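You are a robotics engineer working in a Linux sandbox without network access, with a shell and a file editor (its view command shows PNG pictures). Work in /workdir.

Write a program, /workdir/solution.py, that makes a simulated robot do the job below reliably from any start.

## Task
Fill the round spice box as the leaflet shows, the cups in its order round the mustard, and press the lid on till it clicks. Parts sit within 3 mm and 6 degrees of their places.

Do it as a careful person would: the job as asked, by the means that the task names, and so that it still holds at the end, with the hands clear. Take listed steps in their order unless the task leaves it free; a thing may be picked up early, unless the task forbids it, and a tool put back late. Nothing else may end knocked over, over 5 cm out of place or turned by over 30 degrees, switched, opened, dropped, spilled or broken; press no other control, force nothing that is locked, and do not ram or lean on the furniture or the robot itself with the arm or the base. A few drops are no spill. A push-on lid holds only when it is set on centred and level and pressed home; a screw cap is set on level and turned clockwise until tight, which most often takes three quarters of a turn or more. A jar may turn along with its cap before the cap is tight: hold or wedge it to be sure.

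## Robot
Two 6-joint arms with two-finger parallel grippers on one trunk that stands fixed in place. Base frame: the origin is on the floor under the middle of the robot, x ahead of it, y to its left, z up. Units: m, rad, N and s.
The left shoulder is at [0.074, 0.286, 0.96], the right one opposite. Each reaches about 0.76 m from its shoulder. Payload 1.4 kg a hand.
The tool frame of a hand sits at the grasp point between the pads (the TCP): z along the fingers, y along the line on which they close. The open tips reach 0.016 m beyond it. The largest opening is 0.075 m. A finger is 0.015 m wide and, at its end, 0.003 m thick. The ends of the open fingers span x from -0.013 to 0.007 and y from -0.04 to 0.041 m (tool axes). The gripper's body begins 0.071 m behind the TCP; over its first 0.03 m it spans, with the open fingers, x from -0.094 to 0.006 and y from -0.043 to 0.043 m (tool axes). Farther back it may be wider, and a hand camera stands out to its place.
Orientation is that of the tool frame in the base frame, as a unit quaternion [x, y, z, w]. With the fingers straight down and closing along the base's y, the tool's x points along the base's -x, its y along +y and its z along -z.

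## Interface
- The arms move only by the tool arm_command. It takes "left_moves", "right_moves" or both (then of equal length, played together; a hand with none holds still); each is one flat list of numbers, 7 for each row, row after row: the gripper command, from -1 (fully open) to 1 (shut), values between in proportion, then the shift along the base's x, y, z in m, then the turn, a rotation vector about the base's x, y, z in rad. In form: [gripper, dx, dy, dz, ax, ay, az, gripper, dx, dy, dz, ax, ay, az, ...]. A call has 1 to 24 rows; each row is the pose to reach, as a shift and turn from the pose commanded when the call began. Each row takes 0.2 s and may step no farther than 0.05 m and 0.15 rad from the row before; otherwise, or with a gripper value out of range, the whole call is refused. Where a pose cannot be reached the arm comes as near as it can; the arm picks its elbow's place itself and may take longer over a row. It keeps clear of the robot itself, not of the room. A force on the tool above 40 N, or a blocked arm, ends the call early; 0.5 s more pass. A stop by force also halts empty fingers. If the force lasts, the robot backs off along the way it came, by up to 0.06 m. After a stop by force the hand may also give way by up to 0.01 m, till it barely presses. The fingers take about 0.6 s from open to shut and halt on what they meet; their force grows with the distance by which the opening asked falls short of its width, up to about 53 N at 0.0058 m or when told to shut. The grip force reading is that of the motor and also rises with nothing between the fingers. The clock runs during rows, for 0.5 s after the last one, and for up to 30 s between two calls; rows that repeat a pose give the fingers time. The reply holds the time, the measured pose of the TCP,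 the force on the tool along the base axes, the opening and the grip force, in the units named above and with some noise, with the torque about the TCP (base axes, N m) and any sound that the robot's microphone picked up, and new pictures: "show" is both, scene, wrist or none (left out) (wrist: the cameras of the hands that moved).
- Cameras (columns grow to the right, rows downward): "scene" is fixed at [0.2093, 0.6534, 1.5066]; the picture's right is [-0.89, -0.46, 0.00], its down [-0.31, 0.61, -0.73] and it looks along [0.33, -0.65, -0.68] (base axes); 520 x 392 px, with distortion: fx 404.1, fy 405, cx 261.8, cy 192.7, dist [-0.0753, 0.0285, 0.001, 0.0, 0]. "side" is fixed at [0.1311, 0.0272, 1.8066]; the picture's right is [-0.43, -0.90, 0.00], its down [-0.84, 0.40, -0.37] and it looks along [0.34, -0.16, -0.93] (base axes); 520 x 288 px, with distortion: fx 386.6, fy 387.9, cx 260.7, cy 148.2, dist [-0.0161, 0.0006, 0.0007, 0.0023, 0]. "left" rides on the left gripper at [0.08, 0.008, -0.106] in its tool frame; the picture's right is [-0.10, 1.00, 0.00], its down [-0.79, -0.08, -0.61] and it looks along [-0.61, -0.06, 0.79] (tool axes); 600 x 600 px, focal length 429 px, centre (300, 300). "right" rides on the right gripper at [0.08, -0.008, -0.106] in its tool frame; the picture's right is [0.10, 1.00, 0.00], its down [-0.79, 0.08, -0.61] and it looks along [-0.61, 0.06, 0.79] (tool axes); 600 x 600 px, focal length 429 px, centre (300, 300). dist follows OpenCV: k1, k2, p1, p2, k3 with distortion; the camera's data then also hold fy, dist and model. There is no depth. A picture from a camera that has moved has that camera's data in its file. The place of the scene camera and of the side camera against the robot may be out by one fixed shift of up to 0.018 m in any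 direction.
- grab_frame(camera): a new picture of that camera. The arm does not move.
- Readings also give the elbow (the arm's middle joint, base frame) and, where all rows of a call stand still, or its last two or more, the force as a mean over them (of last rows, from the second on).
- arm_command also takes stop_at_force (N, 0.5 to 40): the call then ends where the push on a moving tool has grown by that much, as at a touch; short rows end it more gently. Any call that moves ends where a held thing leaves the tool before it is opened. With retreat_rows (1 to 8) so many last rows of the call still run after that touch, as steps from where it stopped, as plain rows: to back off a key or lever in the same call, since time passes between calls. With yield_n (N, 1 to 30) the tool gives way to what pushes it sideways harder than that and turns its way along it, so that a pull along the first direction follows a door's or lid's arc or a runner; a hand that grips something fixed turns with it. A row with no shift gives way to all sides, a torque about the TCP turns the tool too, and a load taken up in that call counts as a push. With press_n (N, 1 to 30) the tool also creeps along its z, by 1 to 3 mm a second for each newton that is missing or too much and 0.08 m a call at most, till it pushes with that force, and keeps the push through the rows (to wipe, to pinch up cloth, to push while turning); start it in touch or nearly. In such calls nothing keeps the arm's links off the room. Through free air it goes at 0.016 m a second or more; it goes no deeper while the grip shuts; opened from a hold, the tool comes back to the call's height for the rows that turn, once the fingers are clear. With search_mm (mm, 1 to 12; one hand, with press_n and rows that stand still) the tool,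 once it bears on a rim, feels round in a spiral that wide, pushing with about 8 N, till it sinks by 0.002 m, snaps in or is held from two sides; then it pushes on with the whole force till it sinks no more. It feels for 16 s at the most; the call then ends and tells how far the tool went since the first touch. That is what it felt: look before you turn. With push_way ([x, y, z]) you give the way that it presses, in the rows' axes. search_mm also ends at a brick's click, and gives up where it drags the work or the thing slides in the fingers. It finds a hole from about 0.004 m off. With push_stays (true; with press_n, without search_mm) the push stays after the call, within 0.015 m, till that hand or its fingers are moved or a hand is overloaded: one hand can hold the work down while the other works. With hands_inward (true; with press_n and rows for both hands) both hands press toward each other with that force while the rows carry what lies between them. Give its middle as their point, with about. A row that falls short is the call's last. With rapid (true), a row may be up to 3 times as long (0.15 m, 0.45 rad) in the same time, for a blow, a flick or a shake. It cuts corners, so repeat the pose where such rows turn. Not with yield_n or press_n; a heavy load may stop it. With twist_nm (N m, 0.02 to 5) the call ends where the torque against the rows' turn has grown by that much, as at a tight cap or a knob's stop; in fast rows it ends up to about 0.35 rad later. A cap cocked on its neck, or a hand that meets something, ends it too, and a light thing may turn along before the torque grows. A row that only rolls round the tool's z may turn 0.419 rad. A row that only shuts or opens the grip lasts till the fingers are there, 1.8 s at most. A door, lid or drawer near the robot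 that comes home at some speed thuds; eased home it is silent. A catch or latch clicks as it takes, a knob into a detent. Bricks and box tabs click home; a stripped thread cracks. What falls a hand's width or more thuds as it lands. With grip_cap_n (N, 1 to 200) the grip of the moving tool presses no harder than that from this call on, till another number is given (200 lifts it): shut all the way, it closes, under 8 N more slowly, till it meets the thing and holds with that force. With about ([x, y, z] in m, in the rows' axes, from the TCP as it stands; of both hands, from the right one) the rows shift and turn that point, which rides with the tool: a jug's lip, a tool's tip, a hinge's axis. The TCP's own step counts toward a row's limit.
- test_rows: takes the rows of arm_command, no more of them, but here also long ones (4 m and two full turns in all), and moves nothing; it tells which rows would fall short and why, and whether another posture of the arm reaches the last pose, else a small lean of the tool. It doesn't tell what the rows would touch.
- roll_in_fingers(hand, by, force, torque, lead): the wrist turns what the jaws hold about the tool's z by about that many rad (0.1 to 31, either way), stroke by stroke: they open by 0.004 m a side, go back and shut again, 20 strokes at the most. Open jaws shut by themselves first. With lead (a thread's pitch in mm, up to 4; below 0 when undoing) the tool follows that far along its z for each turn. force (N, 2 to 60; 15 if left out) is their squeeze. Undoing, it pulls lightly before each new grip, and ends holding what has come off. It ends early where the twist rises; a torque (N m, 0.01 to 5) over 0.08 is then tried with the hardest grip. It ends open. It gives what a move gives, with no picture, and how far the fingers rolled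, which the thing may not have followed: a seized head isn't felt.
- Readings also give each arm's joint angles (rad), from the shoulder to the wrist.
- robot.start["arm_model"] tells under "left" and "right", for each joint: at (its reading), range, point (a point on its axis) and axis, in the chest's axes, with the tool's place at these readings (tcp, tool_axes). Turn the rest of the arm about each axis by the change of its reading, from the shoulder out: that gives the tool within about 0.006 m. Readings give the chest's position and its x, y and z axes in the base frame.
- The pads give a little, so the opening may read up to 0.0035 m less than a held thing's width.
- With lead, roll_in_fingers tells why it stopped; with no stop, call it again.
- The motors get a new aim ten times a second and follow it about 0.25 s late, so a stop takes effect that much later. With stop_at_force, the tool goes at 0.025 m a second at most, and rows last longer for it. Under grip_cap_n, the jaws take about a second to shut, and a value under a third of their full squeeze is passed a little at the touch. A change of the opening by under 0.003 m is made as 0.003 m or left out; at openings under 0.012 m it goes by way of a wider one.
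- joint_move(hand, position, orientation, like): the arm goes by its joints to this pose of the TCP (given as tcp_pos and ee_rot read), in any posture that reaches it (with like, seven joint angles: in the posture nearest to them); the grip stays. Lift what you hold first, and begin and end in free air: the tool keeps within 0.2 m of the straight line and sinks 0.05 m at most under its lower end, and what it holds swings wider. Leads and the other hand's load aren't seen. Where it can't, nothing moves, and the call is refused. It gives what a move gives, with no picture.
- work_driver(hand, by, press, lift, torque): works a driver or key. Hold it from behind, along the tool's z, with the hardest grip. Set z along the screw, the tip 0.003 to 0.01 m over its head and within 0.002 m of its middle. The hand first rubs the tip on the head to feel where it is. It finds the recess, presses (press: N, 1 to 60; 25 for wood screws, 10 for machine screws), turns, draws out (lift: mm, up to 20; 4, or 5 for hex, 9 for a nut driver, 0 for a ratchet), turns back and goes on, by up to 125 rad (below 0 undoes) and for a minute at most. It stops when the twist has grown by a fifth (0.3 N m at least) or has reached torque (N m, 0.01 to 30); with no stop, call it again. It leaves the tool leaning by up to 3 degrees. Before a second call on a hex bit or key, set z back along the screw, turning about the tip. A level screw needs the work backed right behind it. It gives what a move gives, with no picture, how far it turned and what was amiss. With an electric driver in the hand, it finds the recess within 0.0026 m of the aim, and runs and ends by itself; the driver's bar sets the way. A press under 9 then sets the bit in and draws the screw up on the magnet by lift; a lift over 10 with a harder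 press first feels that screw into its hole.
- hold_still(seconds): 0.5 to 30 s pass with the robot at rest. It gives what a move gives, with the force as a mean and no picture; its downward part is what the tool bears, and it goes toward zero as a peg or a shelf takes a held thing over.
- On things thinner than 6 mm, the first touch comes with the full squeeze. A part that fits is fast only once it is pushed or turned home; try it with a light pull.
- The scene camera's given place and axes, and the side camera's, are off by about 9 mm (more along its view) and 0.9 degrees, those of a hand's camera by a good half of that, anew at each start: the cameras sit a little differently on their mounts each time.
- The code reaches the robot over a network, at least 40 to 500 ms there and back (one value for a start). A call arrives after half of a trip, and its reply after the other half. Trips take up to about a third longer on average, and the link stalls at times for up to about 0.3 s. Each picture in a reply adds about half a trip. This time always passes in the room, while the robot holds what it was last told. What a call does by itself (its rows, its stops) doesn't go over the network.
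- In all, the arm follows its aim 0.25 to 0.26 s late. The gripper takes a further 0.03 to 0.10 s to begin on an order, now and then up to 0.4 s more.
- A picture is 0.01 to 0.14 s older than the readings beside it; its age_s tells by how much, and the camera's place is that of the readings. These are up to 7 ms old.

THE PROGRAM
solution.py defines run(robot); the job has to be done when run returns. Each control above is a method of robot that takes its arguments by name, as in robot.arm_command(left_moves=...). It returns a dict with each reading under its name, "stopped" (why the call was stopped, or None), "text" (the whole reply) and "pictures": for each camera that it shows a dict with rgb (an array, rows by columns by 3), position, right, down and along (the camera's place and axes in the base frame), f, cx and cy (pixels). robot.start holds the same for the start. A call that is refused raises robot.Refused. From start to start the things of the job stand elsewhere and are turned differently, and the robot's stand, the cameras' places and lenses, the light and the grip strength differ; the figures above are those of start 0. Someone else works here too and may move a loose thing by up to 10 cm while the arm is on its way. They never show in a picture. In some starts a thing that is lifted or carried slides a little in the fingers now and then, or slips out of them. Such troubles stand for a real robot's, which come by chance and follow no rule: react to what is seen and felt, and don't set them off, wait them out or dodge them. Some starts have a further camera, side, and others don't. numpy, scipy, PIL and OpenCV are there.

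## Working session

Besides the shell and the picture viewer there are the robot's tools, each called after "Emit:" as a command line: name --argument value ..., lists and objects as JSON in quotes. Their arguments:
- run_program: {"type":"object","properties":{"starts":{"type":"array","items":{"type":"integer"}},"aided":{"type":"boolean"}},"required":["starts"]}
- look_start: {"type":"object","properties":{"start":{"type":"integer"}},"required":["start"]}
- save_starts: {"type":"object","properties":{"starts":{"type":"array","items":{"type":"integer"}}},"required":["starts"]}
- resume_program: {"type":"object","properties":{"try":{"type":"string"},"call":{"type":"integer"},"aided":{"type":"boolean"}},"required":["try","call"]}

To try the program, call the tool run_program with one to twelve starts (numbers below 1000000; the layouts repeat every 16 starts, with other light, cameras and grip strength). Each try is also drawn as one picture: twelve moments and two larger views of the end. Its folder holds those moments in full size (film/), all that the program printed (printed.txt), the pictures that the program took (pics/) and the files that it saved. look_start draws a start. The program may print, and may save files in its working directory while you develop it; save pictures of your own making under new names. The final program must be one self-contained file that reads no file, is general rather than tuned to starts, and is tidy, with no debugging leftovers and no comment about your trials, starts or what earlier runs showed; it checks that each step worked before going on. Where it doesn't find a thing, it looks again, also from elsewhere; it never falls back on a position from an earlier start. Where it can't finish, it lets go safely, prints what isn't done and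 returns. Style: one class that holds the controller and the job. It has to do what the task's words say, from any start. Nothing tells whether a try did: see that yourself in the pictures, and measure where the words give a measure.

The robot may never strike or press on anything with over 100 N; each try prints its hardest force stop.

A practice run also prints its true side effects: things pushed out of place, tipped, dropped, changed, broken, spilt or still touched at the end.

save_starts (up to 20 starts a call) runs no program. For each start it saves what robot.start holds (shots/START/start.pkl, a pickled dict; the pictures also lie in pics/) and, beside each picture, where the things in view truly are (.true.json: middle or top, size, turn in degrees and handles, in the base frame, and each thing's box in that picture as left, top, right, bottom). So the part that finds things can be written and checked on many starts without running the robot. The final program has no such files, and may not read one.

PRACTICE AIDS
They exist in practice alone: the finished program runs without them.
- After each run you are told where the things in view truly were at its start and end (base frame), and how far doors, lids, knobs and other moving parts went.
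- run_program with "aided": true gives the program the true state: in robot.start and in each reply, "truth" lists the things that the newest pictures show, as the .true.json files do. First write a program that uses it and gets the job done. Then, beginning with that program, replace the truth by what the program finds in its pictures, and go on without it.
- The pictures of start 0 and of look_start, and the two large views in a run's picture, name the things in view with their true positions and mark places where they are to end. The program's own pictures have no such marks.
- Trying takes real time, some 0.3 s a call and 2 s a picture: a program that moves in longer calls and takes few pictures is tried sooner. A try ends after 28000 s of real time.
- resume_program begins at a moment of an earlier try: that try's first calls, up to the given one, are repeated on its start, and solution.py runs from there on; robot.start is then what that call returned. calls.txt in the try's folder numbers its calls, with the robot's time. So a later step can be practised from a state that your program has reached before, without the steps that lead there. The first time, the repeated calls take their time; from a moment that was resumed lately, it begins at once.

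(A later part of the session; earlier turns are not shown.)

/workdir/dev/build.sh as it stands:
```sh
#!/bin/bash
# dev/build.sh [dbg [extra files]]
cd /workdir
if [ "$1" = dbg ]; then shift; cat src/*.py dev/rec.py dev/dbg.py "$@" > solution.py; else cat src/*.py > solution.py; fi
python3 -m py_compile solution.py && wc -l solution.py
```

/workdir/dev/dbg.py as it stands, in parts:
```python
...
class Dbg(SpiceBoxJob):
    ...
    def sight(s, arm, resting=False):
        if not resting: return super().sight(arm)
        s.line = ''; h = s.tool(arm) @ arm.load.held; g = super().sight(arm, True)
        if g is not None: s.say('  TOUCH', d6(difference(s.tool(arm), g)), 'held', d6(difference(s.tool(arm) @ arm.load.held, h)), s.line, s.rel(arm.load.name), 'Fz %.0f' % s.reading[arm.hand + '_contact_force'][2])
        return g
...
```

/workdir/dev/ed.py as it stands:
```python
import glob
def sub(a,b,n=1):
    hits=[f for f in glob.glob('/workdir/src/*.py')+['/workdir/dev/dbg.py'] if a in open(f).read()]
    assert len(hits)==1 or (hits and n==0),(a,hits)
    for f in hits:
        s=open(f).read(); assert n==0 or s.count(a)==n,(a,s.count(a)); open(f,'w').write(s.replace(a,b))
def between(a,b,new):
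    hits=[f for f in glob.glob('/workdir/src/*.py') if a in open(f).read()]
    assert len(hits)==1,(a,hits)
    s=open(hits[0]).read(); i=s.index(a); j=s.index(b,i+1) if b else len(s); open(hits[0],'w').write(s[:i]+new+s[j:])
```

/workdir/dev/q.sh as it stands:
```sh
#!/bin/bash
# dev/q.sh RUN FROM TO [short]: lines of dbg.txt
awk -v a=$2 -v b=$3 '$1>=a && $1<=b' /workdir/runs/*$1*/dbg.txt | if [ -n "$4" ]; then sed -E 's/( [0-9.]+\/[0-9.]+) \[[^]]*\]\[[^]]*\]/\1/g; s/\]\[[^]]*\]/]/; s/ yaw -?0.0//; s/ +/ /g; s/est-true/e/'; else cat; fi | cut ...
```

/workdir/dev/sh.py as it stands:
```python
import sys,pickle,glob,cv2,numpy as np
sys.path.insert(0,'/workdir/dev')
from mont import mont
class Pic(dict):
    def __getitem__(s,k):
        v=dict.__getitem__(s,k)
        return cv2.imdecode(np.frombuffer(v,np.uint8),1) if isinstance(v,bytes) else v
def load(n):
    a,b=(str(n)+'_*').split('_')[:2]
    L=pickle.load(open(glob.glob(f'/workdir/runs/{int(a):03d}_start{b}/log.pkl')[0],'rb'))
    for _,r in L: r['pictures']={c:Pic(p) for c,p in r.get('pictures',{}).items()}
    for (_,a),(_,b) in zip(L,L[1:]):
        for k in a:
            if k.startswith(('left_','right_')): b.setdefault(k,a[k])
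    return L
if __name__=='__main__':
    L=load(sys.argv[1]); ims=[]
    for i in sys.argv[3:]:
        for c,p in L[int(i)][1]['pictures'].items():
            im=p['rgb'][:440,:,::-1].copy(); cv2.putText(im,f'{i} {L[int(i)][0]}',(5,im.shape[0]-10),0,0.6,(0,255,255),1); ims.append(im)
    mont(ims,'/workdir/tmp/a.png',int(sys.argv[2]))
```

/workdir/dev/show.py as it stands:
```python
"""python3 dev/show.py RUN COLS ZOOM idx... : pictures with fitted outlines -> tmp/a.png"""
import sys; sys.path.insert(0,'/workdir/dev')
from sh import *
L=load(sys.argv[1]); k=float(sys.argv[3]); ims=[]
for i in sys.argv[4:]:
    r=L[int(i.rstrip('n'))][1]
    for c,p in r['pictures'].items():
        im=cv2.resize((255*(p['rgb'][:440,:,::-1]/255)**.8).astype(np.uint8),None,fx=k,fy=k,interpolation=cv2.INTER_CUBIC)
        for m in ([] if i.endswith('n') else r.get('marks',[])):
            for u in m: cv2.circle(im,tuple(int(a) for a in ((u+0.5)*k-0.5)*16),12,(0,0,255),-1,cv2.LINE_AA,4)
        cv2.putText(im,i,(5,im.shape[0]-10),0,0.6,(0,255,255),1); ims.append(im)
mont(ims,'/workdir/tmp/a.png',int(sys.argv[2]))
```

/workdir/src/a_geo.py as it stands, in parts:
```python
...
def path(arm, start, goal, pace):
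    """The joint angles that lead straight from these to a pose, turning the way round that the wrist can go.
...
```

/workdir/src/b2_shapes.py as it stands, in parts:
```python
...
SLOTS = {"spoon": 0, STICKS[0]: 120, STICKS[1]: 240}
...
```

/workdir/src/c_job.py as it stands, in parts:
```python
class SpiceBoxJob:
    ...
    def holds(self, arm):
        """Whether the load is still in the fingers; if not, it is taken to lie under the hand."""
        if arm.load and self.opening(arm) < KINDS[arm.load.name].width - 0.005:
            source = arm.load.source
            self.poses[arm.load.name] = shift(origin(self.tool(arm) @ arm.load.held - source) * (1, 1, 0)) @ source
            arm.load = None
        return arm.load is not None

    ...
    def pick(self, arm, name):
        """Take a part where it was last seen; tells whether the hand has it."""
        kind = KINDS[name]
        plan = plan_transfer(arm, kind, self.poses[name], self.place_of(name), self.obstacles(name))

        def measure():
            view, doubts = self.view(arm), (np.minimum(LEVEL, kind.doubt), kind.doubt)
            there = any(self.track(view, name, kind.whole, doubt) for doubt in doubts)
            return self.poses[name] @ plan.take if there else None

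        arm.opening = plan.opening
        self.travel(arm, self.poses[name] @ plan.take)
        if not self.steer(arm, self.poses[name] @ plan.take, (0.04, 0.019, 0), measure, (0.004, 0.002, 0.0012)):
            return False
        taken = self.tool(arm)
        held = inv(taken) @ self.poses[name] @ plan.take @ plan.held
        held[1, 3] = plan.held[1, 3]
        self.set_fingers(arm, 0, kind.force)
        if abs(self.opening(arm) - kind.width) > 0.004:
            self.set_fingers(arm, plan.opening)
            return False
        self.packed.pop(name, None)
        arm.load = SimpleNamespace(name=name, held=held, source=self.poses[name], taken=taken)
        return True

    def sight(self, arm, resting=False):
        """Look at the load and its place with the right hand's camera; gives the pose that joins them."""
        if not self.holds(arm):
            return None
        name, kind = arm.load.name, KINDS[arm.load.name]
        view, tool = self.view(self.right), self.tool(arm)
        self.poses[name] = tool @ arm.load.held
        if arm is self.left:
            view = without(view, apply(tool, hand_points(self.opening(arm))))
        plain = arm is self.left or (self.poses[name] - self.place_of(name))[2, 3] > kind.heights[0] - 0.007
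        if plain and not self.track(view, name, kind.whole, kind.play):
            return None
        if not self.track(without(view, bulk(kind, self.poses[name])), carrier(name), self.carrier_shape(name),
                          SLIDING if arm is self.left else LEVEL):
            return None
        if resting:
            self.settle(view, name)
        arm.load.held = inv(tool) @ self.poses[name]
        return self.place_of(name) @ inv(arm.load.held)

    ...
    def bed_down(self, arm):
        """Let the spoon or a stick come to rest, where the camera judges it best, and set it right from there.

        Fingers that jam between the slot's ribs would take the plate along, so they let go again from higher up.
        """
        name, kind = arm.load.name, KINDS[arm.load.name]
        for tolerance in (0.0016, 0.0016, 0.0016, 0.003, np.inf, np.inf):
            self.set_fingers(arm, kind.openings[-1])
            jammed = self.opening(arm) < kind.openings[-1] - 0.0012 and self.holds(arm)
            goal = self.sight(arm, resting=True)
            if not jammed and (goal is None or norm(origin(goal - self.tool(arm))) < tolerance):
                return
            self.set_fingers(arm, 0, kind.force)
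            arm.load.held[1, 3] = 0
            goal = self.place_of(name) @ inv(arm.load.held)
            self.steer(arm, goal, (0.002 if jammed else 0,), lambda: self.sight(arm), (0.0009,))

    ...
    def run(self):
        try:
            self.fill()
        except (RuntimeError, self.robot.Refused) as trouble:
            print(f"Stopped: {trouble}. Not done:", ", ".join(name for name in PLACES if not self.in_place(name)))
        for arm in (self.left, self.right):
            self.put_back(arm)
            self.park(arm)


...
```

Emit:
resume_program --try "036_start402" --call 320

```text
start 402: the program crashed; ended at 1574 s after 362 calls; force stops 0; side effects: none; picture: runs/044_start402/film.png
truly, at the start (base frame, m): round spice box middle [0.55, 0.004, 0.764], turned -74.0 degrees; mustard cup middle [0.495, -0.28, 0.762], turned -90.0 degrees; turmeric cup middle [0.41, -0.18, 0.762], turned -90.0 degrees; chilli powder cup middle [0.495, -0.18, 0.762], turned -90.0 degrees; urad dal cup middle [0.58, -0.18, 0.762], turned -90.0 degrees; cumin cup middle [0.41, -0.38, 0.762], turned -90.0 degrees; fennel cup middle [0.495, -0.38, 0.762], turned -90.0 degrees; chana dal cup middle [0.41, -0.28, 0.762], turned -90.0 degrees; inner plate middle [0.436, 0.258, 0.755], turned -93.0 degrees; cinnamon stick middle [0.565, -0.255, 0.751], turned -90.0 degrees; cinnamon stick middle [0.565, -0.345, 0.751], turned -90.0 degrees; little spice spoon middle [0.625, -0.355, 0.754], turned -90.0 degrees; spice box lid middle [0.595, 0.383, 0.773], turned -93.0 degrees; dishcloth middle [0.556, -0.597, 0.759], its own corners [[0.514, -0.574, 0.741], [0.511, -0.653, 0.747], [0.653, -0.644, 0.742], [0.7, -0.522, 0.741]], 27% lying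 open; blue tray middle [0.519, 0.322, 0.747], turned -93.0 degrees; navy tray middle [0.52, -0.28, 0.747], turned -90.0 degrees
truly, at the end (base frame, m): round spice box middle [0.413, 0.01, 0.764], turned -77.0 degrees; turmeric cup middle [0.445, 0.046, 0.762], turned -80.0 degrees; fennel cup middle [0.429, -0.039, 0.762], turned 11.0 degrees; chana dal cup middle [0.461, -0.001, 0.762], turned 55.0 degrees; inner plate middle [0.414, 0.009, 0.792], turned -43.0 degrees; cinnamon stick middle [0.565, -0.255, 0.751], turned -90.0 degrees; cinnamon stick middle [0.457, -0.004, 0.792], turned 77.0 degrees; little spice spoon middle [0.386, -0.021, 0.789], turned -42.0 degrees; spice box lid middle [0.595, 0.383, 0.773], turned -93.0 degrees; blue tray middle [0.519, 0.322, 0.747], turned -93.0 degrees; navy tray middle [0.52, -0.28, 0.747], turned -90.0 degrees; spice box leaflet middle [0.847, 0.049, 0.873], turned -82.0 degrees
Traceback (most recent call last):
  File "solution.py", line 1433, in run
    j.run()
    ~~~~~^^
  File "solution.py", line 1309, in run
    self.fill()
    ~~~~~~~~~^^
  File "solution.py", line 1432, in <lambda>
    vars(j).update(pickle.loads(STATE)); j.fill = lambda: RESUME(j)
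                                                          ~~~~~~^^^
  File "solution.py", line 1456, in RESUME
    self.park(self.right); self.find(self.left,'plate'); self.cover('plate',CUPS); self.pack(tuple(SLOTS))
                                                                                   ~~~~~~~~~^^^^^^^^^^^^^^
  File "solution.py", line 1417, in pack
    s.keep(); return super().pack(names)
                     ~~~~~~~~~~~~^^^^^^^
  File "solution.py", line 1262, in pack
    self.transfer(self.right, name)
    ~~~~~~~~~~~~~^^^^^^^^^^^^^^^^^^
  File "solution.py", line 1146, in transfer
    self.bed_down(arm)
    ~~~~~~~~~~~~~^^^^^
  File "solution.py", line 1106, in bed_down
    goal = self.sight(arm, resting=True)
  File "solution.py", line 1454, in sight
    return _s(s,arm,resting)
  File "solution.py", line 1394, in sight
    s.line = ''; h = s.tool(arm) @ arm.load.held; g = super().sight(arm, True)
                                   ^^^^^^^^^^^^^
AttributeError: 'NoneType' object has no attribute 'held'
```

```bash
cd /workdir && d=$(ls -d runs/* | tail -1); echo $d; dev/q.sh ${d#runs/} 14 999 s | grep -v ' at \[\|fingers\|plan\|notice.*True\|TOUCH\|packed.*True' | cut -c1-110 | head -60
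```

```text
runs/044_start402
14 COVER plate
17 PICK plate try 1 [434.3 252.8 756.9] t 732.9
34 DROP ('plate', 0.55)
38 ASIDE plate
41 notice plate 0 False 0.54 0.48 0.48 0.44 0.39 0.37 0.36
43 notice plate 0 False 0.60 0.55 0.52 0.52 0.50 0.49 0.46
43 PICK plate try 2 [423.8 128.6 784.6] t 796.9
65 PACK ('mustard', 'urad dal', 'chilli', 'turmeric', 'chana dal', 'fennel', 'cumin')
68 PICK plate try 3 [433.9 248.3 756.6] t 875.2
82 DROP ('plate', 0.8)
86 ASIDE plate
91 PICK plate try 4 [416.7 57.2 801.9] t 953.4
115 PACK ('mustard', 'urad dal', 'chilli', 'turmeric', 'chana dal', 'fennel', 'cumin')
118 PICK plate try 5 [432.5 250.2 756.9] t 1040.4
150 plate True [0.0 0.7 0.0] wall 0.67/1.00 
150 PACK ('spoon', 'first stick', 'second stick')
154 PICK spoon try 1 [625.5 -359.5 756.8] t 1130.7
169 DROP ('spoon', 0.55)
175 plate True [-0.0 0.8 0.0] wall 0.64/1.00 
175 notice spoon 0 False 0.64 0.64 0.59 0.55 0.53 0.53 0.52
175 notice second stick 0 False 0.27 0.16
179 PICK spoon try 2 [540.5 -140.8 752.2] t 1211.1
216 STEER FAILED
220 plate True [-0.0 0.8 0.0] wall 0.65/0.92 
220 notice spoon 0 False 0.67 0.60 0.59 0.59 0.55 0.51 0.50
220 notice second stick 0 False 0.21 0.16 0.15
222 PICK spoon try 3 [541.6 -142.9 752.2] t 1291.0
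259 STEER FAILED
263 plate True [0.0 0.9 0.0] wall 0.67/0.93 
263 notice spoon 0 False 0.66 0.65 0.60 0.53 0.53 0.51 0.50
263 notice second stick 0 False 0.21 0.17 0.16
265 PICK spoon try 4 [541.6 -142.7 752.2] t 1368.5
305 plate True [-0.5 0.9 0.0] wall 0.65/1.00 
305 notice second stick 0 False 0.21 0.15 0.15 0.14
309 PICK first stick try 1 [563.7 -348.7 754.6] t 1457.2
324 DROP ('first stick', 0.5)
329 plate True [-0.3 1.0 0.0] wall 0.68/0.93 
329 notice second stick 0 False 0.67 0.65 0.59 0.39 0.31 0.24 0.22
333 PICK first stick try 2 [515.3 -210.1 752.1] t 1531.7
359 STEER FAILED
361 END real 979 s, sim 1574 s {'mustard': 2, 'plate': 5, 'spoon': 4, 'first stick': 2, 'second stick': 0, 'li
```

```bash
cd /workdir; dev/q.sh 044_start402 179 198 s | grep -v notice | cut -c1-100; dev/q.sh 044_start402 265 290 s | grep -v notice | cut -c1-100; dev/q.sh 044_start402 333 361 | grep -v notice | cut -c1-170; python3 dev/show.py 44_402 3 0.7 179 190 333 340 352 357; grep -c . runs/044_start402/dbg.txt
```

```text
179 PICK spoon try 2 [540.5 -140.8 752.2] t 1211.1
182 at [1.5 0.3 42.1] spoon 0.96/0.94 Fz 0
184 at [1.4 0.7 22.1] spoon 0.94/0.92 Fz 0
186 at [0.8 0.8 6.2] spoon 0.93/0.93 Fz 1
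188 at [0.6 0.7 6.3] spoon 0.93/0.93 Fz 3
190 at [0.9 0.8 6.3] spoon 0.94/0.92 Fz 6
192 at [0.8 0.8 6.3] spoon 0.95/0.93 Fz 4
194 at [0.9 0.8 6.4] spoon 0.93/0.93 Fz 3
196 at [-1.6 -0.4 29.9] spoon 0.92/1.00 Fz -0
198 at [0.0 -0.2 33.8] spoon 0.96/0.98 Fz 1
265 PICK spoon try 4 [541.6 -142.7 752.2] t 1368.5
268 at [-0.9 -2.5 38.5] spoon 0.97/1.00 Fz -0
270 at [-0.4 -1.8 18.0] spoon 0.96/1.00 Fz 1
272 at [-0.8 -1.8 0.5] spoon 0.92/1.00 Fz 1
274 at [-3.5 -2.5 -3.1] spoon 0.87/0.97 Fz 2
276 at [-3.0 -2.3 -2.1] spoon 0.86/1.00 Fz 1
278 at [0.1 -1.5 1.7] spoon 0.93/1.00 Fz 2
280 fingers 0 0.0081 35.5
284 at [0.4 1.0 24.5] spoon 0.95/0.34 plate 0.85/0.71 Fz 0
286 at [0.7 0.4 7.8] plate 0.77/0.65 Fz -0
288 at [1.3 0.9 2.4] plate 0.78/0.63 Fz 0
290 at [0.5 0.7 0.2] plate 0.75/0.61 Fz 0
333 PICK first stick try 2 [515.3 -210.1 752.1] t 1531.7
336   at [1.3 -0.9 43.7][0.2 -0.3 -0.1]  first 0.75/1.00 [-0.3 0.5 -1.1][0.0 -0.0 0.1]  Fz 1
338   at [-1.0 -0.7 22.5][0.2 -0.2 -0.1]  first 0.83/1.00 [0.4 1.5 -1.4][-0.0 -0.0 0.1]  Fz 1
340   at [-2.4 -0.2 3.2][0.1 -0.0 0.2]  first 0.85/1.00 [1.3 0.4 -1.6][0.0 -0.0 0.0]  Fz 1
342   at [-1.2 -0.5 1.8][-0.0 -0.1 0.1]  first 0.84/1.00 [0.8 -1.1 -0.8][0.0 -0.0 -0.2]  Fz 1
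344 fingers 0 0.0134 7.9
348   at [-2.5 0.7 18.7][0.8 0.5 0.7]  first 0.79/0.64 [-1.7 -0.1 -0.0][0.0 0.0 0.4] plate 0.76/0.66 [1.9 -2.1 -1.3][-0.9 -0.6 -0.4]  Fz 0
350   at [0.6 0.1 21.8][0.3 0.1 0.1]  first 0.76/0.65 [-0.0 0.0 -0.0][0.0 -0.0 0.0] plate 0.80/0.66 [-1.2 1.2 0.1][-0.3 0.0 0.2]  Fz -0
352   at [0.6 0.5 9.4][0.4 -0.0 0.1]  plate 0.78/0.63 [0.2 0.3 0.6][-0.0 0.0 -0.0]  Fz -0
354   at [0.6 -0.7 2.3][0.0 -0.1 0.1]  plate 0.77/0.61 [-0.4 -0.3 -0.7][-0.0 0.0 -0.0]  Fz 1
356 fingers 0.0175 0.0176 0.0
357   TOUCH [1.3 -3.5 -0.0][-0.0 0.0 0.5] held [0.0 -3.6 -2.5][-0.3 0.2 0.2]  plate 0.74/0.61 [0.2 -0.4 0.3][-0.1 0.0 -0.2] first 0.45/1.00 [-0.3 -6.0 -0.0][0.0 -0.0 0.2]
358 fingers 0 0.0 0.2
359 STEER FAILED
361 fingers 0.0175 0.0169 0.1
361 END real 979 s, sim 1574 s {'mustard': 2, 'plate': 5, 'spoon': 4, 'first stick': 2, 'second stick': 0, 'lid': 0}
204
```

View /workdir/tmp/a.png

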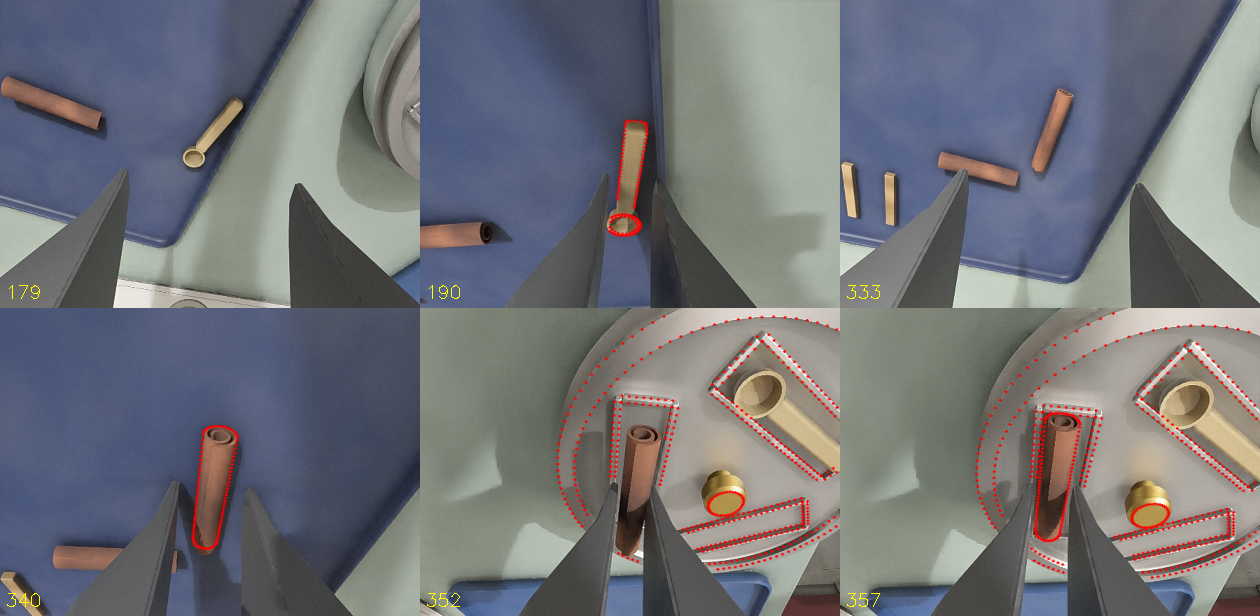

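```bash
cd /workdir && cat > tmp/e6.py <<'E'
import sys; sys.path.insert(0,'/workdir/dev')
from ed import *
sub(" - 0.0012 and self.holds(arm)"," - 0.0012")
sub("""            arm.load.held[1, 3] = 0
""","""            if not self.holds(arm):
                return
            arm.load.held[1, 3] = 0
""")
sub("""        arm.opening = plan.opening
""","""        if name in SLOTS and self.tries[name] % 3 == 0:  # a tray's rim may be in the way of wider fingers
            plan.opening = kind.openings[-1]
        arm.opening = plan.opening
""")
sub("except (RuntimeError, self.robot.Refused) as trouble:","except Exception as trouble:  # whatever it is, the hands have to let go safely")
sub("if not resting: return super().sight(arm)","if not resting or not arm.load: return super().sight(arm)")
E
python3 tmp/e6.py && dev/build.sh dbg && awk 'length>120{print FILENAME": "FNR}' src/*.py
```

```text
1440 solution.py
```

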